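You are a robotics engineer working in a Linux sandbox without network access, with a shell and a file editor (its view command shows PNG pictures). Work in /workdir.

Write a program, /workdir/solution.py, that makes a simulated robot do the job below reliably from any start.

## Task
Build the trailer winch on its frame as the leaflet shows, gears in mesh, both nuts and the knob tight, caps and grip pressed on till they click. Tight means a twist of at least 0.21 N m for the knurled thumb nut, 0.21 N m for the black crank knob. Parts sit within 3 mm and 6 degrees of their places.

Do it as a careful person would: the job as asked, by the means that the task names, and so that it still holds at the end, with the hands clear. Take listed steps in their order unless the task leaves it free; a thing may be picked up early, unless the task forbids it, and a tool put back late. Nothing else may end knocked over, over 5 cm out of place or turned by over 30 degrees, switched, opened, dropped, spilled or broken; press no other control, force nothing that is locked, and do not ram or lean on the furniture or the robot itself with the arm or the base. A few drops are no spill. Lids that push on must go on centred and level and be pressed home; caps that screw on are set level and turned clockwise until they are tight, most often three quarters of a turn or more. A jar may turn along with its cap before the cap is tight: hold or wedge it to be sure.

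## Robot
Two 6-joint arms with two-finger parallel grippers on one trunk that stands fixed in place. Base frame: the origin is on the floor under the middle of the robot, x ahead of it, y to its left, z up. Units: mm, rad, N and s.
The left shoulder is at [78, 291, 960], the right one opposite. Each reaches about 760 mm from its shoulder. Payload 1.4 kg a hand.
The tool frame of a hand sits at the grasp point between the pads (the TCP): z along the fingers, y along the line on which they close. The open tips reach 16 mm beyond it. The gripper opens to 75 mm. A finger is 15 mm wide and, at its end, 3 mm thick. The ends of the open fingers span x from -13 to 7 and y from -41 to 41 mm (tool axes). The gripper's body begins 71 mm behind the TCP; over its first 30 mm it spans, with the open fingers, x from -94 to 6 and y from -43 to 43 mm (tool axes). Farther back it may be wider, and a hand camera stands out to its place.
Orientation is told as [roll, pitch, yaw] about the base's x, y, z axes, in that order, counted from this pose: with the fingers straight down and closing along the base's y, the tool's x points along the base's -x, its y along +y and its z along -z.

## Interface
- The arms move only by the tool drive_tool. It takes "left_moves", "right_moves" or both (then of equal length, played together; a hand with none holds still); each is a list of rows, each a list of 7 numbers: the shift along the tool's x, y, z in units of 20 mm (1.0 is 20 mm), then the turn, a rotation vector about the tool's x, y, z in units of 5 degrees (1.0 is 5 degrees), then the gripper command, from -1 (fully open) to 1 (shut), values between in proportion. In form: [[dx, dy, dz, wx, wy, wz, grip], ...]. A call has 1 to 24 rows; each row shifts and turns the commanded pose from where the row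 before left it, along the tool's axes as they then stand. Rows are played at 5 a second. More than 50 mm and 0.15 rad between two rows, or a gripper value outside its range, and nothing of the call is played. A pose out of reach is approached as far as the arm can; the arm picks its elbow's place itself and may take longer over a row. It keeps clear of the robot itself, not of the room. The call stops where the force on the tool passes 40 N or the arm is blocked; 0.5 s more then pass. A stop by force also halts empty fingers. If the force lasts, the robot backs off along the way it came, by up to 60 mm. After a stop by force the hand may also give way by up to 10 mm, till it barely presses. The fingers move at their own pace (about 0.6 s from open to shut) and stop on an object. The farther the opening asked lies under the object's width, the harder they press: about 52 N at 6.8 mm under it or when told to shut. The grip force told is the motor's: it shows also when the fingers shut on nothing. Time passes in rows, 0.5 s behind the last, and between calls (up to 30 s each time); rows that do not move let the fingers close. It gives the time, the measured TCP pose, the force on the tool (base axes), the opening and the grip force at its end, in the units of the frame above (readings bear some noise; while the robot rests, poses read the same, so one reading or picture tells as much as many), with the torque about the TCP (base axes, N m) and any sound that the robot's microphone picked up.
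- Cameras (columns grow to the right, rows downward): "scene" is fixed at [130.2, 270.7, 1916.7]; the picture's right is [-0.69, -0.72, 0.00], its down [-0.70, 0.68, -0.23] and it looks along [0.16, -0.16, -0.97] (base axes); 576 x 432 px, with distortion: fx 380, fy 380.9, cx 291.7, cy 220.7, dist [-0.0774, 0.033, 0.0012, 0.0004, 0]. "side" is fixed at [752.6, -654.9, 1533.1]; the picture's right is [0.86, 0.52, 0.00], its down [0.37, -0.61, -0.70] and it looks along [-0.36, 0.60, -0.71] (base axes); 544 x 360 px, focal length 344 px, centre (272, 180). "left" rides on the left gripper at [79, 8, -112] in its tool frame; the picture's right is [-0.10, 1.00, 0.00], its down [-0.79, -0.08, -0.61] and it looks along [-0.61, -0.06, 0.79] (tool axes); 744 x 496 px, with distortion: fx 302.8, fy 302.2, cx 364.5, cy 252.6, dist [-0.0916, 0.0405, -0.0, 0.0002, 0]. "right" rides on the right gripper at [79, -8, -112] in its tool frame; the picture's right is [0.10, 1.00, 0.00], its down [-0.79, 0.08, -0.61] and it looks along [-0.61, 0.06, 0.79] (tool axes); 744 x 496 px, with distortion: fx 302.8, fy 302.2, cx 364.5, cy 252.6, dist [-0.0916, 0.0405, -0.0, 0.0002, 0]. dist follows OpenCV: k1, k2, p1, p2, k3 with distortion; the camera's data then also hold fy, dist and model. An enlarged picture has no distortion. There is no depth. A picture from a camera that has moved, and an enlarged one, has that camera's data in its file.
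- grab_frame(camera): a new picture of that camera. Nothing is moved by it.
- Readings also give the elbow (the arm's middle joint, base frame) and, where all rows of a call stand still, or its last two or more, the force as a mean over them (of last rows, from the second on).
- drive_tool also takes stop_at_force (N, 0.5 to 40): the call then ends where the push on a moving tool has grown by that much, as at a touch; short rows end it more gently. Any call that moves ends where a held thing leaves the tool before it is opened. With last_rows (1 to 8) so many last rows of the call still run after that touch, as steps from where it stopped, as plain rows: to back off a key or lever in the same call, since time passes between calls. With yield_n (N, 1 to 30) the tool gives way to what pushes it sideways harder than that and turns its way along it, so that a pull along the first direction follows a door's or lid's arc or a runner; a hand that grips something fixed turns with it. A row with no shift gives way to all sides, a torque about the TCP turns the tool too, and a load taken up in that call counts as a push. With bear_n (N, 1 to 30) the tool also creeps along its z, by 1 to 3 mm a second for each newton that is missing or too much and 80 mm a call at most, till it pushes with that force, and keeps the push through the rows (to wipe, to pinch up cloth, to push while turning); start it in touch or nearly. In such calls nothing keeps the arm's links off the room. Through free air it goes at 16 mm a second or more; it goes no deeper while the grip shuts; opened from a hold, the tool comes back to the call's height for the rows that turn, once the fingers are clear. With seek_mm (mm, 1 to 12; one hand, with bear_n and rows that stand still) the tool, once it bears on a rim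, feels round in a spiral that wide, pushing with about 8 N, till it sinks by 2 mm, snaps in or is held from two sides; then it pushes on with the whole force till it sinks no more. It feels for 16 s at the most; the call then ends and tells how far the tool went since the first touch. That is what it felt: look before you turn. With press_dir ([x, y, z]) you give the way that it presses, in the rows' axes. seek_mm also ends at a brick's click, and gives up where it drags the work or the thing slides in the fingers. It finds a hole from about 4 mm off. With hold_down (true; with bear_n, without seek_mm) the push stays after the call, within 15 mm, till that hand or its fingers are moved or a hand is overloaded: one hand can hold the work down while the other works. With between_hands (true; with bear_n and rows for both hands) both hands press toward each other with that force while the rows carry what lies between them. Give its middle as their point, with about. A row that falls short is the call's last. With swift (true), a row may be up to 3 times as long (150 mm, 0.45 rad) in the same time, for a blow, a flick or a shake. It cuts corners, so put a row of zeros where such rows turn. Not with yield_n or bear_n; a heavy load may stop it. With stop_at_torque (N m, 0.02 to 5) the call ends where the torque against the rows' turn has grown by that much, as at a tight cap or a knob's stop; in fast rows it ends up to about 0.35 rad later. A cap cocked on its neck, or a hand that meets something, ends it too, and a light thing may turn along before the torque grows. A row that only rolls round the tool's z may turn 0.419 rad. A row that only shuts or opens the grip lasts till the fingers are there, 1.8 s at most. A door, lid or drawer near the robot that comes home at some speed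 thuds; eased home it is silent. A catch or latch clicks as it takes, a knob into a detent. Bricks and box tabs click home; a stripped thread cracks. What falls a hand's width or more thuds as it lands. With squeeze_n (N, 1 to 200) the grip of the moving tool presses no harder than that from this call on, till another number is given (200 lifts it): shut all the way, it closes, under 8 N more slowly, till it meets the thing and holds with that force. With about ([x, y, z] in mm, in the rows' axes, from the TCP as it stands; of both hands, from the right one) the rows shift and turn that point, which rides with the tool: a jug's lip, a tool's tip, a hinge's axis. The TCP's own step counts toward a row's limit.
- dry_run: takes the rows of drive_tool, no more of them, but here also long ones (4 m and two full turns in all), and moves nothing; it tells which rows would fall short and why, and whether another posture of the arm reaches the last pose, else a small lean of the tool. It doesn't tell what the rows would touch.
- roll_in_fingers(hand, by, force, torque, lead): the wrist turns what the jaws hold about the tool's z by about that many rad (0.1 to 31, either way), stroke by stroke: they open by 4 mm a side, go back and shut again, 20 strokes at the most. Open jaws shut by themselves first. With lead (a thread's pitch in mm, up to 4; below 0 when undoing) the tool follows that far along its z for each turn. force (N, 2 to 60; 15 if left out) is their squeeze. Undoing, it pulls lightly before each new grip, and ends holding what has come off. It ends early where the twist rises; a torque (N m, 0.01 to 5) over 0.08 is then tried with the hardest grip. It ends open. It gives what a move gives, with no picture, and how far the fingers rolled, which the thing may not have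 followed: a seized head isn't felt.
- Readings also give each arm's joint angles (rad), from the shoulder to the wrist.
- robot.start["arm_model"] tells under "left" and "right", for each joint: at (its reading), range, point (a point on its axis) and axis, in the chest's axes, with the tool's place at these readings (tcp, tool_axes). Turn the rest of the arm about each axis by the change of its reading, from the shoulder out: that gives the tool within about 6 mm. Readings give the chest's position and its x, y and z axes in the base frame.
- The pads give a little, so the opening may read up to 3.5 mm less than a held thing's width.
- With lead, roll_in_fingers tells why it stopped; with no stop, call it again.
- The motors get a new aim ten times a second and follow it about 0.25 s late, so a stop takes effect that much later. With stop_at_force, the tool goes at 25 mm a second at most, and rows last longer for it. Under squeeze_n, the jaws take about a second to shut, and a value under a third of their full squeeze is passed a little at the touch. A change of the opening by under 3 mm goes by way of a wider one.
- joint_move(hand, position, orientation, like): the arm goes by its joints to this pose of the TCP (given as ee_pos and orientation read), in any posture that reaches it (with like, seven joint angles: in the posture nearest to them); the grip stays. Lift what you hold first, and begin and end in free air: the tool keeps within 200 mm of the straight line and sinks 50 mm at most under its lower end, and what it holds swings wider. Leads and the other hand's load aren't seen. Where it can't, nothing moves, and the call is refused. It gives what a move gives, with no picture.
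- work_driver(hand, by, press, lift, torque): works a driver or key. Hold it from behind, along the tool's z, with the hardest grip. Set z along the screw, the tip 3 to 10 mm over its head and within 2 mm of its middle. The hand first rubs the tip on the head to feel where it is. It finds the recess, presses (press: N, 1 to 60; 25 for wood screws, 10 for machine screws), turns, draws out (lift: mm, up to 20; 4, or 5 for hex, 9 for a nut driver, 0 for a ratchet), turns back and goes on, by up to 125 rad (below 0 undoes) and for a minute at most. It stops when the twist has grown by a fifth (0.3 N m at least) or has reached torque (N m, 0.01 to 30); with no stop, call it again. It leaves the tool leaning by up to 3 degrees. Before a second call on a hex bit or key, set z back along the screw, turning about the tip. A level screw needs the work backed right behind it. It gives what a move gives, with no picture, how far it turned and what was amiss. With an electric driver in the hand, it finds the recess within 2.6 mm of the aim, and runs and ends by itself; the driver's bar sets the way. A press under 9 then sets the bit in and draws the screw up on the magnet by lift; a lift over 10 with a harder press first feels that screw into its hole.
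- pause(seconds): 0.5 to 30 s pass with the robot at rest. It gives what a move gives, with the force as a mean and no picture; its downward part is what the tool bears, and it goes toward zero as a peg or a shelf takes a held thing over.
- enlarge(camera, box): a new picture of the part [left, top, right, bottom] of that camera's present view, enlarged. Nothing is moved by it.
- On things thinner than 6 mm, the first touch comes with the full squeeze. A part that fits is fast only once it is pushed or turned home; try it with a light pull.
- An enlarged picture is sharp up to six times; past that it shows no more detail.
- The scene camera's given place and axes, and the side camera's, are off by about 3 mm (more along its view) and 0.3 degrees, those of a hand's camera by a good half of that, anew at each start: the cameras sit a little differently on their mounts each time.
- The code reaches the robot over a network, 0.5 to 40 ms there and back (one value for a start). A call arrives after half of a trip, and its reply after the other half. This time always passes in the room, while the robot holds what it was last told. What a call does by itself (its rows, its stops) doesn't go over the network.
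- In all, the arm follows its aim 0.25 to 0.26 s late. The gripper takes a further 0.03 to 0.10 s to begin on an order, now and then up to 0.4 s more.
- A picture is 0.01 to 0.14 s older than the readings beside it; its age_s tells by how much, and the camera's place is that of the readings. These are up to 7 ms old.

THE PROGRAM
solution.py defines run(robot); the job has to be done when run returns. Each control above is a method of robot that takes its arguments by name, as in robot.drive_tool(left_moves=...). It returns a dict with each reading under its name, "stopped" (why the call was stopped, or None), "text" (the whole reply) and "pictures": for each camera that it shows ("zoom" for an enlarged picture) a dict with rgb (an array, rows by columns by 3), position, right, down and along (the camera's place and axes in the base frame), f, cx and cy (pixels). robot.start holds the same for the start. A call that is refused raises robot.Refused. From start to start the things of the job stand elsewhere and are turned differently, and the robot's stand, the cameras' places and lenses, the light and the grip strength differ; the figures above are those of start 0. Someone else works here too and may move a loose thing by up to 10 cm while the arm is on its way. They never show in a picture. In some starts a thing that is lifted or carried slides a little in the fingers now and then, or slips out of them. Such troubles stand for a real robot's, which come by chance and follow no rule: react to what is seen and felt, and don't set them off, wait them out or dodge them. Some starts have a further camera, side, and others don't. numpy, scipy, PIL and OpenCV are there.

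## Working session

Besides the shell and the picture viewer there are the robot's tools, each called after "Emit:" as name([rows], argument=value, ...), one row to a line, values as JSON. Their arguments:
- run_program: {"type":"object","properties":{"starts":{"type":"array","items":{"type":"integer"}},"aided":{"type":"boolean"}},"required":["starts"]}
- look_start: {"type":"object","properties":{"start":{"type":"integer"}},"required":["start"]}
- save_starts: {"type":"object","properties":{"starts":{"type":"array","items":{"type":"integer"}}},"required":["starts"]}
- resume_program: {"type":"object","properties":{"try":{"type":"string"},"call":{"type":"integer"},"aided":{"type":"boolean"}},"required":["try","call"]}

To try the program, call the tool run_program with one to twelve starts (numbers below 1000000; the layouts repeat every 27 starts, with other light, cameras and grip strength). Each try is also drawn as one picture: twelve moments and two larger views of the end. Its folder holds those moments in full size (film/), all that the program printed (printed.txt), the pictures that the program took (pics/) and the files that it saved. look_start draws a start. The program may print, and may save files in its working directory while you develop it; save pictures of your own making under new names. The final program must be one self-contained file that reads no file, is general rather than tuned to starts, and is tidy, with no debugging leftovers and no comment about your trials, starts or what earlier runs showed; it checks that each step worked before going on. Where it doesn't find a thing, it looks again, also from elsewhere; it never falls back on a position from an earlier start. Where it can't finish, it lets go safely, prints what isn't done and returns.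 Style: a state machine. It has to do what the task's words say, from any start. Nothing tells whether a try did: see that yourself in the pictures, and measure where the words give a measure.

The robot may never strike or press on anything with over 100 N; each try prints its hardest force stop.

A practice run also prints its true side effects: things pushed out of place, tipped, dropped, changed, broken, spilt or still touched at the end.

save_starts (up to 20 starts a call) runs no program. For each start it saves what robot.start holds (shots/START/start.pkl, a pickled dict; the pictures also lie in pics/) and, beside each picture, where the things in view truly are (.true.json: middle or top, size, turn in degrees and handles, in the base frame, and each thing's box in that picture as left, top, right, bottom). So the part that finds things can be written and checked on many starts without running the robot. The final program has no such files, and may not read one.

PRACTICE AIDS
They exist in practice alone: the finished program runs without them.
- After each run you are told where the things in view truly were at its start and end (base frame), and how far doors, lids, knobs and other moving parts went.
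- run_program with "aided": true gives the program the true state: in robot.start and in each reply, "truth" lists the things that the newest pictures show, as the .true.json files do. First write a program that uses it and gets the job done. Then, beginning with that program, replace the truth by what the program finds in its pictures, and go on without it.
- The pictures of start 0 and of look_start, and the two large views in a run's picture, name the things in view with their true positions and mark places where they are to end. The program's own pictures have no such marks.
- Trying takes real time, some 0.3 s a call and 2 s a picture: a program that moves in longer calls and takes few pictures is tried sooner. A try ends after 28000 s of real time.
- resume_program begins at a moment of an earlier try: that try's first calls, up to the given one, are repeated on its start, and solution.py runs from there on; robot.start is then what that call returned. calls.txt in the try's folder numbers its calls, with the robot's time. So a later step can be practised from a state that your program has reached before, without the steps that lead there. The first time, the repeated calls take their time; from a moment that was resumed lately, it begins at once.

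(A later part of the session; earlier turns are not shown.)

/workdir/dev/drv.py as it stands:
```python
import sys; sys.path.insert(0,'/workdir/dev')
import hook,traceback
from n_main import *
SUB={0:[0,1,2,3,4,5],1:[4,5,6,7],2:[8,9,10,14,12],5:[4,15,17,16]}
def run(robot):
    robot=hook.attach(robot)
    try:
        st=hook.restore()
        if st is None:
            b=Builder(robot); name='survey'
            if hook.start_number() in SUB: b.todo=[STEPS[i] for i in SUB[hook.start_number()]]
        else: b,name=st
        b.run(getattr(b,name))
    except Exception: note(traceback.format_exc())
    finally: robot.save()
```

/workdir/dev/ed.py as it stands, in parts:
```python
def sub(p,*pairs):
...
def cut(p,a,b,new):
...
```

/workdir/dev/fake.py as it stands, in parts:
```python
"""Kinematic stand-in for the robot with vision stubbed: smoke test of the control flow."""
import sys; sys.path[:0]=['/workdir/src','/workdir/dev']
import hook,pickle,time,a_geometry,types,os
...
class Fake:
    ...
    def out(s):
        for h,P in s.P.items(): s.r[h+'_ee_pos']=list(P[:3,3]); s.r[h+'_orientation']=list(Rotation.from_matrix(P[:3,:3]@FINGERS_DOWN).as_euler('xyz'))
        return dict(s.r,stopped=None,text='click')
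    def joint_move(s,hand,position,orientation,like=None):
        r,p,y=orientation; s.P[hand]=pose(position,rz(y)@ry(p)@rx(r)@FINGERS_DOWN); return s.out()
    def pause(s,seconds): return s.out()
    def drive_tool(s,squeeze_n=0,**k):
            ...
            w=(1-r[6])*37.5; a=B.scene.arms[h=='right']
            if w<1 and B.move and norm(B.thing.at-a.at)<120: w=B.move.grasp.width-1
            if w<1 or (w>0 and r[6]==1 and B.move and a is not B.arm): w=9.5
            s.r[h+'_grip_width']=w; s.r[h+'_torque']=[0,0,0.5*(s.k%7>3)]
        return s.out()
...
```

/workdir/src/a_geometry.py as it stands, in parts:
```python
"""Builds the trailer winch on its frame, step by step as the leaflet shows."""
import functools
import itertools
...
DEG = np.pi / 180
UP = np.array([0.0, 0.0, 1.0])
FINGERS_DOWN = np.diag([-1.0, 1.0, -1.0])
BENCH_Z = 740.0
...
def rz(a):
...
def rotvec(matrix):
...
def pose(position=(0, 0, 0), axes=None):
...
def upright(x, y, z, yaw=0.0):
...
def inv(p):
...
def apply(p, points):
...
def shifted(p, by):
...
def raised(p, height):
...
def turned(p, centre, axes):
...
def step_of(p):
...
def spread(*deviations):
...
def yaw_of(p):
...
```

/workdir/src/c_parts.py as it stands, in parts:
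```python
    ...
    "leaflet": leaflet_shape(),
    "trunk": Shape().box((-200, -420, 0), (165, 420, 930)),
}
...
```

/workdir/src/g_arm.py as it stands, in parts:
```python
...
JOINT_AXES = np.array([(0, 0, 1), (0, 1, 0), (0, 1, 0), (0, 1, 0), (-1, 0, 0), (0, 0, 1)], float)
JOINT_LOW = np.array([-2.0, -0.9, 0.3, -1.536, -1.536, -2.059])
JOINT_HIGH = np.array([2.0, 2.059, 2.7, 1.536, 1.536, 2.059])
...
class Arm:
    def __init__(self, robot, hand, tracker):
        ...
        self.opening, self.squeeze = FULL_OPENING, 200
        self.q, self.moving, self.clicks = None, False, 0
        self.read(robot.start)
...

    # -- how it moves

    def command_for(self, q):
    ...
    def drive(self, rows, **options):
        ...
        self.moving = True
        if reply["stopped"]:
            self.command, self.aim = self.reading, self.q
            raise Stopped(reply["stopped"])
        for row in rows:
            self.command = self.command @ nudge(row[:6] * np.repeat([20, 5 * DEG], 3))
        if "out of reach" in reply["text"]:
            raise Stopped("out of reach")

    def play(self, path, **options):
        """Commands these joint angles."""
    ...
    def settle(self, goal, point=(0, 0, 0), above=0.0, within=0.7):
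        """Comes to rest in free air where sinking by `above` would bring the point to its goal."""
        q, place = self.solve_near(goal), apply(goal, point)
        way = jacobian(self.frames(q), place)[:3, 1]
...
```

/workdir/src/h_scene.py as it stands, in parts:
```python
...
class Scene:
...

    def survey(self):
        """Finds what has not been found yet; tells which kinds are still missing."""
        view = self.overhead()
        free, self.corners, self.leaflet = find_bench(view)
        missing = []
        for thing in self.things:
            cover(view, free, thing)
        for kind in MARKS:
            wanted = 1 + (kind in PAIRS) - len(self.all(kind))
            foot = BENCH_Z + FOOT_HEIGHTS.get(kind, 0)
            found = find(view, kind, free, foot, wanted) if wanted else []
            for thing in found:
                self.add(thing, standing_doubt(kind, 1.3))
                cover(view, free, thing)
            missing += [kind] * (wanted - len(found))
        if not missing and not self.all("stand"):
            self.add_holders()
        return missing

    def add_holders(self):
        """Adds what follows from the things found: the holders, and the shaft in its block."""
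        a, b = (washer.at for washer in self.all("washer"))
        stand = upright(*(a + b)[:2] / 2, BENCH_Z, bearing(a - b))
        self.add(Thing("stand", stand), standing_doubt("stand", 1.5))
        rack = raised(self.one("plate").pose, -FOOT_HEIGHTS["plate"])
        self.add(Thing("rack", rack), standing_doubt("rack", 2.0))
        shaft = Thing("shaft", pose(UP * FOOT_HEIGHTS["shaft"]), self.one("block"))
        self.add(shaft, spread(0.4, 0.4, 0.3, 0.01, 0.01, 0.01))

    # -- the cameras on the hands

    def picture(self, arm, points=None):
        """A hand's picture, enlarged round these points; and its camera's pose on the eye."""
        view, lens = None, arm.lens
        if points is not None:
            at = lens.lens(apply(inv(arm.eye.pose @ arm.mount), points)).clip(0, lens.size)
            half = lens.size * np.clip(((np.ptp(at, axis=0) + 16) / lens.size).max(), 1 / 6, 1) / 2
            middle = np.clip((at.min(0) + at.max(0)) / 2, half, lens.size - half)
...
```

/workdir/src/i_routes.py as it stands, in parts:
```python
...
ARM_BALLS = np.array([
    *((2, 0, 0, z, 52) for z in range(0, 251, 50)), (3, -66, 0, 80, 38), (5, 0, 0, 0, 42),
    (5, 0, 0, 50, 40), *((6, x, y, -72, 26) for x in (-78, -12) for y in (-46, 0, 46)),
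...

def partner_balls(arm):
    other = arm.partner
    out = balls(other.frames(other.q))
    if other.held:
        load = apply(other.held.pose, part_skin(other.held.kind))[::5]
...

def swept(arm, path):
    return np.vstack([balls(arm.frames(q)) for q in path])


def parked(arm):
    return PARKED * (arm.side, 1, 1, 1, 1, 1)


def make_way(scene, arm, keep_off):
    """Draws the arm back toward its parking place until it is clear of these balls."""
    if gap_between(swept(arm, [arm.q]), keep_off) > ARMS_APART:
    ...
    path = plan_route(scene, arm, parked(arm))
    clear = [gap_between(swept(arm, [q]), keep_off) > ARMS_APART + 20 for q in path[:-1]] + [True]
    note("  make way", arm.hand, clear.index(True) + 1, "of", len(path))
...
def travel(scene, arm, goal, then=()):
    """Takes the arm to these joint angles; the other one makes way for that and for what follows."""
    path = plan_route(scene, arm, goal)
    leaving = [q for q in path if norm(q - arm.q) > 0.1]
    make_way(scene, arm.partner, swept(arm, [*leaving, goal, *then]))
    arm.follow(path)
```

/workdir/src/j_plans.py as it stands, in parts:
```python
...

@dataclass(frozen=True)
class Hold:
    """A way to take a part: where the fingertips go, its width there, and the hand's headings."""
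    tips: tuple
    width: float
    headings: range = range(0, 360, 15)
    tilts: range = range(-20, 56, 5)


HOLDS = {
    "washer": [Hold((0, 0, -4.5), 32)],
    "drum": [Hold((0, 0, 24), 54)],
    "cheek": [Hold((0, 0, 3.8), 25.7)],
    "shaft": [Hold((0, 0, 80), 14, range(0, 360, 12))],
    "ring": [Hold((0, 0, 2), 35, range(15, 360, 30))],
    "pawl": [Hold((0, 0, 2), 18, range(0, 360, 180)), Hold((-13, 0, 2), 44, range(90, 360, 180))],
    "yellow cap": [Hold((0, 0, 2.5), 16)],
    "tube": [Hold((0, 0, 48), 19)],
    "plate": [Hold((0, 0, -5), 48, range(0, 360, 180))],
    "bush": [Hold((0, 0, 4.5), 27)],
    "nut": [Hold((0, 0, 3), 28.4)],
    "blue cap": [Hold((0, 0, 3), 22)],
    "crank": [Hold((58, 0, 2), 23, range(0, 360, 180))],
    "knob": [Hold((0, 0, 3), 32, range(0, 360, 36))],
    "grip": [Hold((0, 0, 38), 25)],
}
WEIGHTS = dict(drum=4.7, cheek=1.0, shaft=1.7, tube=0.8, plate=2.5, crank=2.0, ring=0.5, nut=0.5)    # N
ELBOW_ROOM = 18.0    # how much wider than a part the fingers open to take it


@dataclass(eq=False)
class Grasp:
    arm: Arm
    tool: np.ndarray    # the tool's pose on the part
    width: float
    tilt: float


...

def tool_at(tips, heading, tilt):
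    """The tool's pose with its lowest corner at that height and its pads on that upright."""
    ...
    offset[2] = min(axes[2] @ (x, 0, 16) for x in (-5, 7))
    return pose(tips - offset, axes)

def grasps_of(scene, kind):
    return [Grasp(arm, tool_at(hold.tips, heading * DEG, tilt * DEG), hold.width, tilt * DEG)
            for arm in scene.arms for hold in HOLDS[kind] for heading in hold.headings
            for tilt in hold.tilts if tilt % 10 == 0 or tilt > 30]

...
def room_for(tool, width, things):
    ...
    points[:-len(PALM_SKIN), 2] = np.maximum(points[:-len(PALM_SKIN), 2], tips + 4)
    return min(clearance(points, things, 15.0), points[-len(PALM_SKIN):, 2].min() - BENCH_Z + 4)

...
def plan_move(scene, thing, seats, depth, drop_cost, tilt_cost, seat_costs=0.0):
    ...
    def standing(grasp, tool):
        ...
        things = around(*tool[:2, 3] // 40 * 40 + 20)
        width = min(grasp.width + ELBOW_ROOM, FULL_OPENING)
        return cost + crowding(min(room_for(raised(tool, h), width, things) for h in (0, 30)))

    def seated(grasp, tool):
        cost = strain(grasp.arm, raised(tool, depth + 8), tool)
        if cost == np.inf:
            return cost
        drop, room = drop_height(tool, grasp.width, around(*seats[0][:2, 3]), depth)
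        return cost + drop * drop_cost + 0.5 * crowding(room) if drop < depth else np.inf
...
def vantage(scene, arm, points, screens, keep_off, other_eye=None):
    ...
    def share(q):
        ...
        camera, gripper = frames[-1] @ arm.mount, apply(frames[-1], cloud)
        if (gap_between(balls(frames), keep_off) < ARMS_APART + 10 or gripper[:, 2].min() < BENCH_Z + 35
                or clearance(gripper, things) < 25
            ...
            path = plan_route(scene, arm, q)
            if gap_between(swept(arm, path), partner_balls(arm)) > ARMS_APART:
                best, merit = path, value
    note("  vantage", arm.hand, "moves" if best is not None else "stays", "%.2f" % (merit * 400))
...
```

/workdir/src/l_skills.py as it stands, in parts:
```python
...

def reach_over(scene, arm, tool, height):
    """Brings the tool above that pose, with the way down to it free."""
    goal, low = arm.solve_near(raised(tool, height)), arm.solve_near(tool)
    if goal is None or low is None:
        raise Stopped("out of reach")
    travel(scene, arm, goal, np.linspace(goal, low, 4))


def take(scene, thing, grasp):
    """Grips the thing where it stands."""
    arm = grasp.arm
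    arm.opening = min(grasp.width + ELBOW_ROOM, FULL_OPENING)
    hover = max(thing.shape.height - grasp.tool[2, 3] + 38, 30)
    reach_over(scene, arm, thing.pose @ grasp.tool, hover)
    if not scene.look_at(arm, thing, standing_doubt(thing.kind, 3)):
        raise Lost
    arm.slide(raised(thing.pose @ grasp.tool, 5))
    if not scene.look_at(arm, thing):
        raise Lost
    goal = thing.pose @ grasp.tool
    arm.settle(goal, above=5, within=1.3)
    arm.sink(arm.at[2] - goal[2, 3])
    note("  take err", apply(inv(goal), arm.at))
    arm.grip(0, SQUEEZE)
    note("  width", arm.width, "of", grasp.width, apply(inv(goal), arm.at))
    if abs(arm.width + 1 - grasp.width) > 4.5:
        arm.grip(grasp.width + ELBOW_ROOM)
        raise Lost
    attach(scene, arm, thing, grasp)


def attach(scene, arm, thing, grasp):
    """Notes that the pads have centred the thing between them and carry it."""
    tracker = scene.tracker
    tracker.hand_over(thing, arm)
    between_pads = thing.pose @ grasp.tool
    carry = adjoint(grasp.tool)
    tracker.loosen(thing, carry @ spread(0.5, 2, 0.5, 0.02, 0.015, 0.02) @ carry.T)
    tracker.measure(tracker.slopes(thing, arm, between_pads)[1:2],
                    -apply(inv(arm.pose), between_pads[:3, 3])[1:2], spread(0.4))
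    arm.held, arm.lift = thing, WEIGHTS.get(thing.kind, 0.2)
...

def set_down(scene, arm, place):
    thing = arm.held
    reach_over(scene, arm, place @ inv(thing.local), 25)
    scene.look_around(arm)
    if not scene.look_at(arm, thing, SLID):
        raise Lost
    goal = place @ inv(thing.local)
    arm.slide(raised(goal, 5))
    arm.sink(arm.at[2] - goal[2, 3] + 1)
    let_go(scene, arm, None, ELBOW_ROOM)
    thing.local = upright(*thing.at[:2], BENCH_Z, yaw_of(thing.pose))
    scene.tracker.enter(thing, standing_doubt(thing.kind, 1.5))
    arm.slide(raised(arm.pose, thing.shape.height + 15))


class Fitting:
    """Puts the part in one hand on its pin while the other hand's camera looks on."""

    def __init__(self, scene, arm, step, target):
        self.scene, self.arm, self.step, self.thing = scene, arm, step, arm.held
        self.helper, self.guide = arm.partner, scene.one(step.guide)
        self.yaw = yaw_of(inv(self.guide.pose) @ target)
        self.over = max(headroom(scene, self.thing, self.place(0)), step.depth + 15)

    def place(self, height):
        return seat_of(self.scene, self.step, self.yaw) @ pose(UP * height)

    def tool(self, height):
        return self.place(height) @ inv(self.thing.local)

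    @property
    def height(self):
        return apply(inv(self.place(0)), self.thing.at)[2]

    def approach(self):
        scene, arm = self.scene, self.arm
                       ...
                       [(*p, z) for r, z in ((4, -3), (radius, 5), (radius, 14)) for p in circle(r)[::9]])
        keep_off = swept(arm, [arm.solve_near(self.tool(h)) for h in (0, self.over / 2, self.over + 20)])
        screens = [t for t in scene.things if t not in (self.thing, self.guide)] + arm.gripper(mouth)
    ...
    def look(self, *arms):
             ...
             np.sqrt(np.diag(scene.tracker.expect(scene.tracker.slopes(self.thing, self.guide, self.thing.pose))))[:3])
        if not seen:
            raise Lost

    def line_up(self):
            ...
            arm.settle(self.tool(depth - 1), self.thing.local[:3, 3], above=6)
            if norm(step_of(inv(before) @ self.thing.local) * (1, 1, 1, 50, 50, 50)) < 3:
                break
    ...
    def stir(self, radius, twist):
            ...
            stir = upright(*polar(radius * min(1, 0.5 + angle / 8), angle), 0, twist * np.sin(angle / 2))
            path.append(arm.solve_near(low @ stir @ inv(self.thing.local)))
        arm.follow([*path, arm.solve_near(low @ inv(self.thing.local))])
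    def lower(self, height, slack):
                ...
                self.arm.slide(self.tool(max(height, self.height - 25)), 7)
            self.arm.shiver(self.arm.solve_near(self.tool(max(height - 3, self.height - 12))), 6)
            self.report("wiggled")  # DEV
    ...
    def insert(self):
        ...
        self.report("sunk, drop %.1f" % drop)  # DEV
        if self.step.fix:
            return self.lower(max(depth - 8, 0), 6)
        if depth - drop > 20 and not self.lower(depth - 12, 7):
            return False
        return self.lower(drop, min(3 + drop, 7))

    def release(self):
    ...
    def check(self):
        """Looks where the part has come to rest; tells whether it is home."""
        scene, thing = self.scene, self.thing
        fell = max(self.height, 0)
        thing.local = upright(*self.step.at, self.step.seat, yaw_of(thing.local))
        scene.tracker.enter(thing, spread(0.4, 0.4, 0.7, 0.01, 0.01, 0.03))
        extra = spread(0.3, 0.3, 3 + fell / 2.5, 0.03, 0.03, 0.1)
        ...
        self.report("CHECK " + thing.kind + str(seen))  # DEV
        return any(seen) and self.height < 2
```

```bash
cd /workdir && python3 - <<'E'
import sys; sys.path.insert(0,'dev')
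from ed import *
sub('src/c_parts.py',('(165, 420, 930)','(165, 420, 1300)'))
sub('src/g_arm.py',
('JOINT_LOW = np.array([-2.0, -0.9, 0.3,','JOINT_LOW = np.array([-2.0, -0.9, 0.34,'),
('''        if reply["stopped"]:
            self.command, self.aim = self.reading, self.q
            raise Stopped(reply["stopped"])
''','''        if reply["stopped"] or "out of reach" in reply["text"]:
            self.command, self.aim, self.adrift = self.reading, self.q, True
            raise Stopped(reply["stopped"] or "out of reach")
'''),
('''        if "out of reach" in reply["text"]:
            raise Stopped("out of reach")

''','''
    def anchor(self):
        """After a stop, makes the commanded pose exactly known again; in free air only."""
        if self.adrift:
            angles = Rotation.from_matrix(self.reading[:3, :3] @ FINGERS_DOWN).as_euler("xyz")
            command, self.adrift = self.reading, False
            with contextlib.suppress(self.robot.Refused):
                self.take_in(self.robot.joint_move(hand=self.hand, position=command[:3, 3].tolist(),
                                                   orientation=angles.tolist()))
                self.command, self.aim = command, self.q

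'''),
('self.q, self.moving, self.clicks = None, False, 0','self.q, self.clicks = None, 0\n        self.moving = self.adrift = False'),
('''    # -- how it moves
''','''    def reach(self, tool):
        q = self.solve_near(tool)
        if q is None:
            raise Stopped("out of reach")
        return q

    # -- how it moves
'''),
('''        q, place = self.solve_near(goal), apply(goal, point)''','''        self.anchor()
        q, place = self.reach(goal), apply(goal, point)'''),
)
sub('src/a_geometry.py',('import functools','import contextlib\nimport functools'))
sub('src/h_scene.py',('''        view, lens = None, arm.lens
''','''        view, lens = None, arm.lens
        arm.rest()
        arm.partner.rest()
'''))
cut('src/h_scene.py','    def survey(self)','    def add_holders','''    def survey(self):
        """Finds all that is not built in or held; tells which kinds are missing."""
        view = self.overhead()
        free, self.corners, self.leaflet = find_bench(view)
        loose = [t for t in self.all(*MARKS) if t.carrier is None and t.kind not in ("frame", "block")]
        missing = []
        for thing in self.all(*MARKS, "shaft"):
            if thing not in loose:
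                cover(view, free, thing)
        for kind in MARKS:
            known = [thing for thing in loose if thing.kind == kind]
            wanted = 1 + (kind in PAIRS) - len(self.all(kind)) + len(known)
            found = find(view, kind, free, BENCH_Z + FOOT_HEIGHTS.get(kind, 0), wanted) if wanted else []
            for thing in found:
                cover(view, free, thing)
            self.renew(known, found)
            missing += [kind] * (wanted - len(found))
        if not self.all("stand") and not {"washer", "plate", "block"} & set(missing):
            self.add_holders()
        return missing

    def renew(self, known, found):
        """Puts the things found in the place of those known, the nearest for each."""
        for new in found:
            thing = min(known, key=lambda old: norm(old.at - new.at), default=new)
            if thing is new:
                self.things.append(thing)
            else:
                known.remove(thing)
            thing.local = new.local
            self.tracker.enter(thing, standing_doubt(thing.kind, 1.5))
        for thing in known:
            self.things.remove(thing)

''')
sub('src/i_routes.py',
('''    *((2, 0, 0, z, 52)''','''    *((1, 0, 0, z, 52) for z in range(60, 241, 60)),
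    *((2, 0, 0, z, 52)'''),
('''def partner_balls(arm):
    other = arm.partner
    out = balls(other.frames(other.q))
''','''def swept(arm, path):
    """The balls that the arm fills on its way: truly, and, far aside, as the robot reckons."""
    aside = raised(arm.foot, 5000)
    return np.vstack([balls(frames) for q in path for frames in (arm.frames(q), aside @ chain(q))])


def partner_balls(arm):
    other = arm.partner
    out = swept(other, [other.q])
'''),
('''def swept(arm, path):
    return np.vstack([balls(arm.frames(q)) for q in path])


''',''),
('''    path = plan_route(scene, arm, goal)
    leaving = [q for q in path if norm(q - arm.q) > 0.1]
    make_way(scene, arm.partner, swept(arm, [*leaving, goal, *then]))
''','''    arm.anchor()
    path = plan_route(scene, arm, goal)
    make_way(scene, arm.partner, swept(arm, [*path, *then]))
'''))
cut('src/j_plans.py','@dataclass(frozen=True)','WEIGHTS','''@dataclass(frozen=True)
class Hold:
    """A way to take a part: where the fingertips go, its width there, and the hand's headings."""
    tips: tuple
    width: float
    headings: range = range(0, 360, 15)
    short: float = 0.0        # by how much the pads stay short of the part's middle
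    makeshift: bool = False   # it only serves to bring the part nearer


HOLDS = {
    "washer": [Hold((0, 0, -4.5), 32)],
    "drum": [Hold((0, 0, 24), 54)],
    "cheek": [Hold((0, 0, 3.8), 25.7)],
    "shaft": [Hold((0, 0, 80), 14, range(0, 360, 12))],
    "ring": [Hold((0, 0, 2), 35, range(15, 360, 30))],
    "pawl": [Hold((0, 0, 2), 18, range(0, 360, 180)), Hold((-13, 0, 2), 44, range(90, 360, 180))],
    "yellow cap": [Hold((0, 0, 2.5), 16)],
    "tube": [Hold((0, 0, 48), 19)],
    "plate": [Hold((0, 0, -5), 48, range(0, 360, 180))],
    "bush": [Hold((0, 0, 4.5), 27)],
    "nut": [Hold((0, 0, 3), 28.4)],
    "blue cap": [Hold((0, 0, 3), 22)],
    "crank": [Hold((58, 0, 2), 23, range(0, 360, 180)), Hold((*CRANK_PIN, 20), 10, makeshift=True),
              Hold((*CRANK_PIN, 30), 10, short=3, makeshift=True)],
    "knob": [Hold((0, 0, 3), 32, range(0, 360, 36))],
    "grip": [Hold((0, 0, 38), 25)],
}
for small in ("cheek", "ring", "yellow cap", "bush", "nut", "blue cap", "knob"):
    HOLDS[small] += [Hold(full.tips, full.width, short=3 + share * full.width, makeshift=True)
                     for full in HOLDS[small] for share in (0.1, 0.28)]
TILTS = (-20, -10, 0, 10, 20, 30, 35, 40, 45, 49, 52, 57, 62)
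''')
sub('src/j_plans.py',
('''    tool: np.ndarray    # the tool's pose on the part
    width: float
    tilt: float
''','''    hold: Hold
    tilt: float
    tool: np.ndarray    # the tool's pose on the part

    @property
    def opening(self):
        return min(self.hold.width + ELBOW_ROOM, FULL_OPENING)
'''),
('''def tool_at(tips, heading, tilt):''','''def tool_at(tips, heading, tilt, short=0.0):'''),
('''    return pose(tips - offset, axes)''','''    return pose(tips - offset - rz(heading)[:, 0] * short, axes)'''),
('''    return [Grasp(arm, tool_at(hold.tips, heading * DEG, tilt * DEG), hold.width, tilt * DEG)
            for arm in scene.arms for hold in HOLDS[kind] for heading in hold.headings
            for tilt in hold.tilts if tilt % 10 == 0 or tilt > 30]''',
'''    return [Grasp(arm, hold, tilt * DEG, tool_at(hold.tips, heading * DEG, tilt * DEG, hold.short))
            for arm in scene.arms for hold in HOLDS[kind] for heading in hold.headings
            for tilt in TILTS if tilt > 45 or not hold.short]'''),
('''        width = min(grasp.width + ELBOW_ROOM, FULL_OPENING)
        return cost + crowding(min(room_for(raised(tool, h), width, things) for h in (0, 30)))
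''','''        room = min(room_for(raised(tool, h), grasp.opening, things) for h in (0, 30))
        return cost + crowding(room) + 0.7 * grasp.hold.makeshift + (grasp.hold.short / 6) ** 2
'''),
('''        cost = strain(grasp.arm, raised(tool, depth + 8), tool)
''','''        cost = np.inf if grasp.hold.makeshift else strain(grasp.arm, raised(tool, depth + 8), tool)
'''),
('drop_height(tool, grasp.width,','drop_height(tool, grasp.hold.width,'),
('points[-len(PALM_SKIN):, 2].min() - BENCH_Z + 4)','points[-len(PALM_SKIN):, 2].min() - BENCH_Z + 5)'),
('gap_between(balls(frames), keep_off)','gap_between(swept(arm, [q]), keep_off)'),
('partner_balls(arm)) > ARMS_APART:\n                best','partner_balls(arm)) > ARMS_APART and arm.allows(path):\n                best'),
)
cut('src/l_skills.py','def reach_over','def attach','''def reach_over(scene, arm, tool, height):
    """Brings the tool above that pose, with the way down to it free."""
    goal = arm.reach(raised(tool, height))
    travel(scene, arm, goal, np.linspace(goal, arm.reach(tool), 4))


def watch(scene, arm, thing, extra):
    if not scene.look_at(arm, thing, extra) and not scene.look_at(arm, thing, 5 * extra):
        raise Lost(f"the {thing.kind} is not in sight")


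def close_on(scene, thing, grasp, extra):
    """Grips the thing where it stands."""
    arm = grasp.arm
    arm.opening = grasp.opening
    hover = max(thing.shape.height - grasp.tool[2, 3] + 38, 30)
    reach_over(scene, arm, thing.pose @ grasp.tool, hover)
    watch(scene, arm, thing, extra)
    arm.slide(raised(thing.pose @ grasp.tool, 5))
    watch(scene, arm, thing, extra / 4)
    goal = thing.pose @ grasp.tool
    arm.settle(goal, above=5, within=1.3)
    arm.sink(arm.at[2] - goal[2, 3])
    note("  take err", apply(inv(goal), arm.at))
    arm.grip(0, SQUEEZE)
    note("  width", arm.width, "of", grasp.hold.width, apply(inv(goal), arm.at))
    if abs(arm.width + 1 - grasp.hold.width) > 4.5:
        raise Lost(f"the fingers missed the {thing.kind}")


def take(scene, thing, grasp):
    arm = grasp.arm
    close_on(scene, thing, grasp, standing_doubt(thing.kind, 3) + spread(0, 0, 1, 0, 0, 0))
    height = 25 if thing.carrier is None else headroom(scene, thing, thing.pose)
    attach(scene, arm, thing, grasp)
    arm.slide(raised(arm.pose, height), 6)
    watch(scene, arm, thing, SLID)


''')
cut('src/l_skills.py','def set_down','class Fitting','''def set_down(scene, arm, place):
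    thing = arm.held
    reach_over(scene, arm, place @ inv(thing.local), 25)
    scene.look_around(arm)
    scene.look_at(arm, thing, SLID)
    goal = place @ inv(thing.local)
    arm.slide(raised(goal, 5))
    arm.sink(arm.at[2] - goal[2, 3] + 1)
    let_go(scene, arm, None, ELBOW_ROOM)
    thing.local = upright(*thing.at[:2], place[2, 3], yaw_of(thing.pose))
    scene.tracker.enter(thing, standing_doubt(thing.kind, 1.5))
    arm.slide(raised(arm.pose, thing.shape.height + 15))


def push_till_click(arm, tool, forces):
    """Pushes down toward that pose, harder and harder; tells whether something clicked."""
    clicks = arm.clicks
    try:
        for force in forces:
            arm.lift = -force
            arm.play([arm.reach(raised(tool, -1))] * 3)
            note("  push", force, arm.clicks - clicks, arm.at - tool[:3, 3], arm.force)
            if arm.clicks > clicks or arm.at[2] < tool[2, 3] - 5:
                break
    finally:
        arm.lift = 0.0
        arm.play([arm.q] * 2)
    return arm.clicks > clicks


''')
sub('src/l_skills.py',
('''        if not seen:
            raise Lost
''','''        if not seen:
            watch(scene, self.arm, self.thing, 3 * SLID)
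'''),
('norm(step_of(inv(before) @ self.thing.local) * (1, 1, 1, 50, 50, 50)) < 3','distance_between(before, self.thing.local, 50) < 3'),
('[arm.solve_near(self.tool(h))','[arm.reach(self.tool(h))'),
('arm.solve_near(low @','arm.reach(low @'),('self.arm.solve_near(self.tool(max','self.arm.reach(self.tool(max'),
('''        self.over = max(''','''        self.clicks = arm.clicks
        self.over = max('''),
('''    def approach(self):''','''    @property
    def clicked(self):
        return self.arm.clicks > self.clicks

    def approach(self):'''),
('''        if self.step.fix:
            return self.lower(max(depth - 8, 0), 6)
        if depth - drop > 20 and not self.lower(depth - 12, 7):
            return False
        return self.lower(drop, min(3 + drop, 7))
''','''        if self.step.fix == "screw":
            return self.lower(depth - 6, 5)
        if depth - drop > 20 and not self.lower(depth - 12, 7):
            return False
        if self.step.fix != "press":
            return self.lower(drop, min(3 + drop, 7))
        if not self.lower(0, min(depth - 2, 8)):
            return False
        if not self.clicked:
            push_till_click(arm, self.tool(0), (5, 10, 16))
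        return True
'''))
E
cat > src/m_fastening.py <<'E'
from l_skills import *

# --------------------------------------------------------------- fastening

PITCH = 1.25
TIGHT = 0.5    # N m as read, which includes the joints' friction
STROKE_STEP = 8 * DEG


def plan_press(scene, thing):
    """The arm and the tool pose that press on the thing's top with the least give in the wrist."""
    top = apply(thing.pose, UP * thing.shape.height)
    things, options = neighbours(scene, top, thing), []
    for arm, heading, tilt in itertools.product(scene.arms, range(0, 360, 10), range(0, 36, 4)):
        tool = tool_at(top, heading * DEG, tilt * DEG)
        tool = shifted(tool, (top - apply(tool, (min(1 + tilt, 6), 0, 16))) * (1, 1, 0))
        cost = strain(arm, tool, raised(tool, 15))
        if cost < np.inf:
            levers = jacobian(arm.frames(arm.solve(tool)), top)[2, 3:]
            options.append((cost + crowding(room_for(raised(tool, -5), 0, things)) + norm(levers) / 20, arm, tool))
    if not options:
        raise Stopped("out of reach")
    return min(options, key=lambda option: option[0])[1:]


def press(scene, thing):
    """Presses on the thing with shut fingers; tells whether it clicked."""
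    arm, tool = plan_press(scene, thing)
    on_top = inv(thing.pose) @ tool
    reach_over(scene, arm, tool, 22)
    scene.look_at(arm, thing)
    top = apply(thing.pose, UP * thing.shape.height)
    tool = shifted(tool, top - apply(tool @ inv(on_top), UP * thing.shape.height))
    arm.opening, arm.squeeze, arm.load_point = 0, SQUEEZE, apply(inv(tool), top)
    arm.slide(raised(tool, 7), 4)
    arm.settle(tool, arm.load_point, above=6, within=1.0)
    arm.sink(arm.at[2] - tool[2, 3] + 1, 5)
    clicked = push_till_click(arm, raised(tool, -2), (8, 14, 20, 26, 32))
    arm.slide(raised(arm.pose, 25))
    arm.grip(45)
    return clicked


def plan_stroke(scene, arm, step, thing, keep_off=None):
    """The longest clockwise run of tool poses, on the seated part, through which the arm can turn it."""
    hold, seat = HOLDS[thing.kind][0], seat_of(scene, step)
    things, best, merit = neighbours(scene, seat[:3, 3], thing), [], -np.inf
    ahead = bearing(seat[:3, 3] - arm.foot[:3, 3]) - yaw_of(seat)

    def fits(tool):
        ends = seat @ tool, raised(seat @ tool, step.depth)
        return (strain(arm, *ends) < 1.5 and room_for(ends[0], hold.width + 12, things) > 3.5
                and (keep_off is None or gap_between(swept(arm, map(arm.solve, ends)), keep_off) > ARMS_APART))

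    for tilt in range(-5, 41, 5):
        tools = [tool_at(hold.tips, ahead - k * STROKE_STEP, tilt * DEG) for k in range(-11, 12)]
        for good, run in itertools.groupby(tools, fits):
            run = list(run)
            if good and len(run) - abs(tilt) / 4 > merit:
                best, merit = run, len(run) - abs(tilt) / 4
    return merit, best


def plan_brace(scene, arm, keep_off):
    """A grasp of the crank's pin that leaves the other hand as much room as it can."""
    crank, hold = scene.one("crank"), Hold((*CRANK_PIN, 20), 10)
    things = neighbours(scene, apply(crank.pose, hold.tips), crank)

    def cost(grasp):
        tool = crank.pose @ grasp.tool
        cost = strain(arm, tool, raised(tool, 50))
        if cost == np.inf:
            return cost
        gap = gap_between(swept(arm, [arm.solve(tool)]), keep_off)
        return cost + crowding(room_for(tool, grasp.opening, things)) + 0.3 * grasp.tilt - min(gap, 30) / 8

    grasps = [Grasp(arm, hold, tilt, tool_at(hold.tips, heading, tilt))
              for heading in np.arange(90, 271, 15) * DEG for tilt in np.arange(30, 81, 10) * DEG]
    best = min(grasps, key=cost)
    return best if cost(best) < np.inf else None


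class Screwing:
    """Runs a nut or the knob down its thread; for the knob, the other hand holds the crank."""

    def __init__(self, scene, step, thing):
        self.scene, self.step, self.thing = scene, step, thing
        self.width = HOLDS[thing.kind][0].width
        _, self.tools, self.arm, self.brace = max(map(self.plan, scene.arms), key=lambda plan: plan[0])
        if len(self.tools) < 4:
            raise Stopped("no room to turn")
        note("  strokes", self.arm.hand, len(self.tools) * 8 - 8, "tilt", 180 - lean_of(self.tools[0]) / DEG,
             self.brace and self.brace.tilt / DEG)

    def plan(self, arm):
        scene = self.scene
        merit, tools = plan_stroke(scene, arm, self.step, self.thing)
        if self.step.guide != "shaft" or not tools:
            return merit, tools, arm, None
        brace = plan_brace(scene, arm.partner, swept(arm, map(arm.solve, seat_of(scene, self.step) @ tools)))
        if not brace:
            return -np.inf, [], arm, None
        bracing = swept(arm.partner, [arm.partner.solve(scene.one("crank").pose @ brace.tool)])
        return *plan_stroke(scene, arm, self.step, self.thing, bracing), arm, brace

    @property
    def height(self):
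        return apply(inv(seat_of(self.scene, self.step)), self.thing.at)[2]

    def place(self, index, above=0.0):
        centre = seat_of(self.scene, self.step)[:3, 3] + UP * (max(self.height, 0) + above)
        return pose(centre, self.axes) @ self.tools[index]

    def path(self, above=0.0):
        return [self.arm.reach(self.place(index, above)) for index in range(len(self.tools))]

    def get_ready(self):
        scene, arm = self.scene, self.arm
        self.axes = seat_of(scene, self.step)[:3, :3]
        if self.brace:
            close_on(scene, scene.one("crank"), self.brace, spread(0.3, 0.3, 0.3, 0.005, 0.005, 0.03))
        arm.opening = self.width + 14
        arm.anchor()
        route = plan_route(scene, arm, self.path(30)[0])
        if not self.brace:
            make_way(scene, arm.partner, swept(arm, route + self.path()))
        arm.follow(route)
        self.look()
        arm.slide(self.place(0, 4))
        self.centre(0)

    def look(self):
        self.scene.tracker.loosen(self.thing, spread(0.2, 0.2, 1.5, 0.01, 0.01, 0.01))
        if not self.scene.look_at(self.arm, self.thing, spread(1, 1, 2, 0.02, 0.02, 0.05), self.thing.kind in PERIODS):
            raise Lost(f"the {self.thing.kind} is not on its thread")
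        note("  height %.2f" % self.height)

    def centre(self, index):
        self.arm.settle(self.place(index), above=4, within=1.3)
        self.arm.sink(self.arm.at[2] - self.place(index)[2, 3])

    def pinch(self, squeeze):
        self.arm.grip(0, squeeze)
        if abs(self.arm.width - self.width) > 5:
            raise Lost(f"the fingers missed the {self.thing.kind}")

    def open(self):
        self.arm.aim = self.arm.q
        self.arm.grip(self.width + 14)

    def twist(self):
        """The torque with which the part resists, in N m."""
        arm = self.arm
        return arm.torque[2] + np.cross(arm.at - self.thing.at, arm.force)[2] / 1000

    def stroke(self):
        """Turns the part through one stroke; tells whether it came up against its seat."""
        arm, path = self.arm, self.path()
        start = apply(inv(self.place(0)), arm.at)  # DEV
        self.pinch(22)
        try:
            arm.play(path[1:] + path[-1:], stop_at_torque=0.12)
            seated = self.twist() > 0.25
        except Stopped:
            seated = True
        note("  stroke", seated, "twist %.2f" % self.twist(), arm.force, arm.width, start, apply(inv(self.place(-1)), arm.at))
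        self.open()
        if not seated:
            self.thing.correct(np.r_[-UP * PITCH * (len(path) - 1) * STROKE_STEP / (2 * np.pi), 0, 0, 0])
        return seated

    def go_back(self, index):
        path = self.path(0.5)
        self.arm.anchor()
        now = np.argmin(norm(np.array(path) - self.arm.q))
        self.arm.follow([path[k] for k in np.linspace(now, index, abs(now - index) + 1).astype(int)])

    def tighten(self):
        """Twists the part with a firm grip, a little at a time; tells whether it is tight."""
        arm, index = self.arm, max(len(self.tools) // 2 - 3, 0)
        self.go_back(index)
        self.look()
        self.centre(index)
        self.pinch(45)
        start, centre, lag, gone = arm.pose, self.thing.at.copy(), 2.5 * DEG, 0.0
        room = min(len(self.tools) - 1 - index, 7) * STROKE_STEP
        while gone + lag < room and lag < 12 * DEG and self.twist() < TIGHT:
            arm.play([arm.reach(turned(start, centre, rz(-gone - lag)))] * 2)
            gained = -rotvec(arm.pose @ inv(start))[2] - gone
            gone, lag = gone + gained, lag + DEG * (gained < 1.2 * DEG)
            note("  twist %.2f gone %.1f lag %.1f" % (self.twist(), gone / DEG, lag / DEG), arm.torque, arm.force, arm.width,
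                 arm.partner.force, arm.partner.at)
        tight = self.twist() >= TIGHT
        self.open()
        self.look()
        return tight and self.height < 1.5

    def run_down(self):
        """Tells whether the part is tight on its seat."""
        stroke = (len(self.tools) - 1) * STROKE_STEP
        for count in range(1, int(11 * 2 * np.pi / stroke)):
            if self.stroke() and self.tighten():
                return True
            self.go_back(0)
            if count % 3 == 0:
                self.look()
            if distance_between(self.arm.pose, self.place(0), 50) > 4:
                self.arm.shiver(self.path()[0], 6)
        return False

    def leave(self):
        self.arm.slide(raised(self.arm.pose, 40))
        if self.brace:
            holder = self.brace.arm
            make_way(self.scene, self.arm, swept(holder, [holder.q, holder.reach(raised(holder.pose, 50))]))
            holder.aim = holder.q
            holder.grip(self.brace.opening + 10)
            holder.slide(raised(holder.pose, 50))
            watch(self.scene, holder, self.scene.one("crank"), spread(0.3, 0.3, 0.3, 0.005, 0.005, 0.05))
E
cat > src/n_main.py <<'E'
from m_fastening import *


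# ----------------------------------------------------------- state machine

# Where each hand looks about at first: swing, heading, tilt, height, and how far short of the frame.
LOOKOUTS = ((0, 0, 20, 980, 90), (0.3, 0.7, 15, 930, 60), (0.6, -0.7, 25, 930, 60))
PATIENCE = 6    # mishaps in one step


class Builder:
    """Each state is a method that does its work, checks it and gives the next state."""

    def __init__(self, robot):
        self.scene = Scene(robot)
        self.todo, self.done = list(STEPS), []
        self.thing = self.move = self.origin = self.fitting = None
        self.mishaps, self.calibrated = [], False

    def run(self, state):
        while state:
            checkpoint((self, state.__name__), state.__name__ + " " + (self.todo[0].kind if self.todo else ""))  # DEV
            try:
                state = state()
            except (Stopped, Lost, self.scene.robot.Refused) as mishap:
                note("MISHAP", repr(mishap))
                self.mishaps.append(mishap)
                state = self.recover if len(self.mishaps) <= PATIENCE else self.give_up

    @property
    def step(self):
        return self.todo[0]

    @property
    def arm(self):
        return self.move.grasp.arm

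    def park(self, *arms):
        for arm in sorted(arms or self.scene.arms, key=lambda arm: -arm.at[2]):
            if norm(arm.q - parked(arm)) > 0.1:
                travel(self.scene, arm, parked(arm))

    def survey(self):
        self.park()
        missing = self.scene.survey()
        note("missing", missing)
        if not self.scene.all("stand") or "frame" in missing or not self.spare_parts():
            raise Lost("not found: " + ", ".join(missing))
        return self.choose if self.calibrated else self.calibrate

    def calibrate(self):
        scene = self.scene
        for arm in scene.arms[::-1]:
            arm.opening = 40
            toward = (scene.one("frame").at - arm.foot[:3, 3])[:2]
            for index, (swing, heading, tilt, height, short) in enumerate(LOOKOUTS):
                way = bearing(toward) + swing * arm.side
                spot = polar(np.clip(norm(toward) - short, 300, 480), way, arm.foot[:2, 3])
                axes = tool_axes(way + heading * arm.side, tilt * DEG)
                travel(scene, arm, arm.reach(pose((*spot, height), axes)))
                if index == 0:
                    scene.look_at_fingers(arm)
                scene.look_around(arm, together=True)
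        self.calibrated = True
        return self.choose

    def spare_parts(self):
        return [thing for thing in self.scene.all(self.step.kind) if thing not in self.done]

    def choose(self):
        scene, seat = self.scene, seat_of(self.scene, self.step)[:3, 3]
        self.thing = min(self.spare_parts(), key=lambda thing: norm(thing.at - seat))
        if self.step.kind == "shaft":
            arm = min(scene.arms, key=lambda arm: norm(arm.foot[:3, 3] - self.thing.at))
            points = apply(self.thing.pose, [(*p, z) for p in circle(16)[::10] for z in (26, 37, 115)])
            path = vantage(scene, arm, points, scene.things, partner_balls(arm))
            if path:
                arm.follow(path)
            scene.look_at(arm, self.thing, any_turn=True)
        return self.fetch

    def fetch(self):
        self.move, self.fitting = plan_step(self.scene, self.step, self.thing), None
        if self.move.cost == np.inf:
            raise Lost(f"the {self.thing.kind} is out of reach")
        self.origin = self.thing.pose
        take(self.scene, self.thing, self.move.grasp)
        return self.fit if self.move.final else self.pass_on

    def pass_on(self):
        set_down(self.scene, self.arm, self.move.target)
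        return self.fetch

    def put_back(self):
        set_down(self.scene, self.arm, self.origin)
        return self.fetch

    def fit(self):
        self.fitting = fitting = Fitting(self.scene, self.arm, self.step, self.move.target)
        fitting.approach()
        for _ in range(3):
            fitting.line_up()
            if fitting.insert():
                fitting.release()
                return self.inspect
            self.arm.slide(fitting.tool(self.step.depth + 12))
        raise Stopped(f"the {self.thing.kind} does not go on")

    def inspect(self):
        if not self.fitting.check():
            self.scene.tracker.hand_over(self.thing, None)
            self.fitting = None
            raise Lost(f"the {self.thing.kind} is not in its place")
        if self.step.fix == "screw":
            return self.screw
        if self.step.fix == "press" and not self.fitting.clicked:
            return self.press
        if self.fitting.height < 2.5:
            return self.tick_off
        self.mishaps.append(Stopped(f"the {self.thing.kind} does not go home"))
        return self.fetch if len(self.mishaps) <= PATIENCE else self.give_up

    def press(self):
        if not press(self.scene, self.thing):
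            raise Stopped(f"the {self.thing.kind} does not click")
        return self.inspect

    def screw(self):
        screwing = Screwing(self.scene, self.step, self.thing)
        screwing.get_ready()
        tight = screwing.run_down()
        screwing.leave()
        if not tight:
            raise Stopped(f"the {self.thing.kind} does not get tight")
        return self.tick_off

    def tick_off(self):
        self.done.append(self.thing)
        self.todo.pop(0)
        self.fitting, self.mishaps = None, []
        return self.choose if self.todo else self.finish

    def recover(self):
        """Frees the hands, and goes on from where the part now is."""
        for arm in self.scene.arms:
            back_off(self.scene, arm)
        if not self.todo:
            return self.finish
        if self.move and self.arm.held:
            self.park(self.arm.partner)
            if len(self.mishaps) % 2 == 0 and self.origin[2, 3] < BENCH_Z + 2:
                return self.put_back
            return self.fit if self.move.final else self.pass_on
        return self.inspect if self.fitting else self.survey

    def give_up(self):
        print(f"Stopped: {self.mishaps[-1]}. Not done:", ", ".join(step.kind for step in self.todo) or "parking")
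        for arm in self.scene.arms:
            with contextlib.suppress(Stopped, Lost, self.scene.robot.Refused):
                back_off(self.scene, arm)
                if arm.held:
                    set_down(self.scene, arm, self.origin)
                self.park(arm)

    def finish(self):
        self.park()
        print("The winch is built.")


def run(robot):
    builder = Builder(robot)
    builder.run(builder.survey)
E
python3 - <<'E'
import sys; sys.path.insert(0,'/workdir/dev')
from ed import *
sub('src/l_skills.py',('''def push_till_click''','''def back_off(scene, arm):
    """After a mishap: opens a hand that carries nothing, and raises the hand clear."""
    if arm.held and arm.width < 4:
        scene.tracker.hand_over(arm.held, None)
        arm.held, arm.lift = None, 0.0
    arm.aim = arm.q
    with contextlib.suppress(Stopped):
        arm.grip(0 if arm.held else max(arm.opening, arm.width + 14), arm.squeeze)
    if arm.at[2] < 930:
        path = arm.line(raised(arm.pose, min(960 - arm.at[2], 110 if arm.held else 60)), 10)
        with contextlib.suppress(Stopped):
            arm.follow(path)


def push_till_click'''),
('''        """Looks where the part has come to rest; tells whether it is home."""''','''        """Looks where the part has come to rest; tells whether it is on its pin."""'''),
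('''        fell = max(self.height, 0)
        thing.local = upright(*self.step.at, self.step.seat, yaw_of(thing.local))
''','''        fell = np.clip(self.height, 0, 25)
        yaw = yaw_of(inv(self.guide.pose) @ thing.pose)
        thing.carrier, thing.local = self.guide, upright(*self.step.at, self.step.seat, yaw)
'''),
('return any(seen) and self.height < 2','return any(seen)'))
sub('dev/fake.py',("text='click'","text='heard: snap'*(s.k%3==0)"),('B.move.grasp.width-1','B.move.grasp.hold.width-1'),
("    def pause","    def dry_run(s,**k): return dict(text='')\n    def pause"),("[0,0,0.5*(s.k%7>3)]","[0,0,0.6*(s.k%7>3)]"),
("if w<1 and B.move and norm(B.thing.at-a.at)<120","if w<1 and B.move and norm(B.thing.at-a.at)<(150 if B.thing.kind!='knob' else 60)"),
("            if w<1 or (w>0 and r[6]==1 and B.move and a is not B.arm): w=9.5","            if w<1: w=9.5"))
E
(python3 dev/fake.py 2 2>&1 | tail -5; grep -- "->\|MISHAP\|strokes" /tmp/fake.txt | cut -c1-150)
```

```text
The winch is built.
2 left [] sim 734.9999999999989 pics 165 cpu 83.293692111969
[32]   -> left tilt 0 cost 0.6 True heading 30 -30 [290.84 288.84 759.  ] [413.72  43.71 763.  ]
[66]   -> left tilt 0 cost 0.0 True heading -58 -30 [292.72  83.86 740.  ] [413.72  43.71 765.5 ]
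[96]   -> left tilt 20 cost 0.4 True heading -1 -30 [595.86 247.06 740.  ] [413.72  43.71 816.5 ]
[125]   -> left tilt 0 cost 1.1 True heading 60 -30 [313.53 340.01 759.  ] [413.72  43.71 828.5 ]
[161]   -> right tilt 0 cost 0.0 True heading 46 6 [ 481.24 -180.42  744.  ] [413.55 -18.79 749.  ]
[191]   -> left tilt -10 cost 1.6 True heading 13 -135 [263.02 433.38 740.  ] [413.55 -18.79 775.  ]
[227]   -> right tilt 45 cost 2.6 True heading 42 2 [ 577.87 -216.95  740.  ] [393.44 -58.24 775.  ]
[259]   -> right tilt 0 cost 1.3 True heading 90 -60 [ 565.45 -475.85  740.  ] [393.44 -58.24 785.  ]
[297]   -> right tilt 30 cost 0.7 True heading 0 45 [ 607.62 -327.11  740.  ] [413.92 118.71 763.  ]
[328]   -> right tilt 0 cost 0.5 True heading -15 30 [ 422.31 -386.23  740.  ] [413.35 -91.29 763.  ]
[363]   -> left tilt 0 cost 0.2 True heading -103 -90 [411.4  346.04 754.  ] [413.64  13.71 833.  ]
[392]   -> left tilt 10 cost 0.7 True heading 45 -45 [355.55 548.37 740.  ] [413.55 -18.79 833.  ]
[420]   -> right tilt -20 cost 1.0 True heading -90 165 [522.84 -74.25 740.  ] [413.93 118.71 837.  ]
[459]   strokes left 176 tilt 0.0 None
[490]   -> right tilt 0 cost 0.3 True heading -0 30 [ 433.44 -335.65  740.  ] [413.35 -91.29 837.  ]
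[522]   strokes right 176 tilt 0.0 None
[562]   -> right tilt 10 cost 0.6 True heading -45 45 [ 520.82 -315.6   740.  ] [413.72  43.71 837.  ]
[588]   -> right tilt 0 cost 0.2 True heading 112 90 [ 347.19 -171.23  740.  ] [413.55 -18.79 859.  ]
[615]   -> right tilt 10 cost 0.3 True heading 4 90 [ 538.12 -365.94  740.  ] [413.55 -18.79 869.  ]
[644]   strokes left 176 tilt 10.000000000000028 80.0
[686]   -> right tilt 10 cost 0.3 True heading -15 30 [ 316.45 -373.13  740.  ] [ 413.23 -133.79  869.  ]
```

```bash
cd /workdir && sed -i 's/^SUB=.*/SUB={0:[0,1,2,3,4,5,6,7],1:[4,8,9,10,11,15,16,17],2:[8,9,10,12,13],5:[4,8,9,10,11,15,16,17],9:[0,1,2,3,4,5,6,7],18:[4,8,9,10,11,15,16,17]}/' dev/drv.py && cp dev/drv.py solution.py && (nohup sh -c 'for i in $(seq 1 60); do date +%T; free -m | sed -n 2p; top -bn1 | sed -n "3p;8,12p"; sleep 60; done' > /tmp/mon.txt 2>&1 &)
```

```text
(no output)
```

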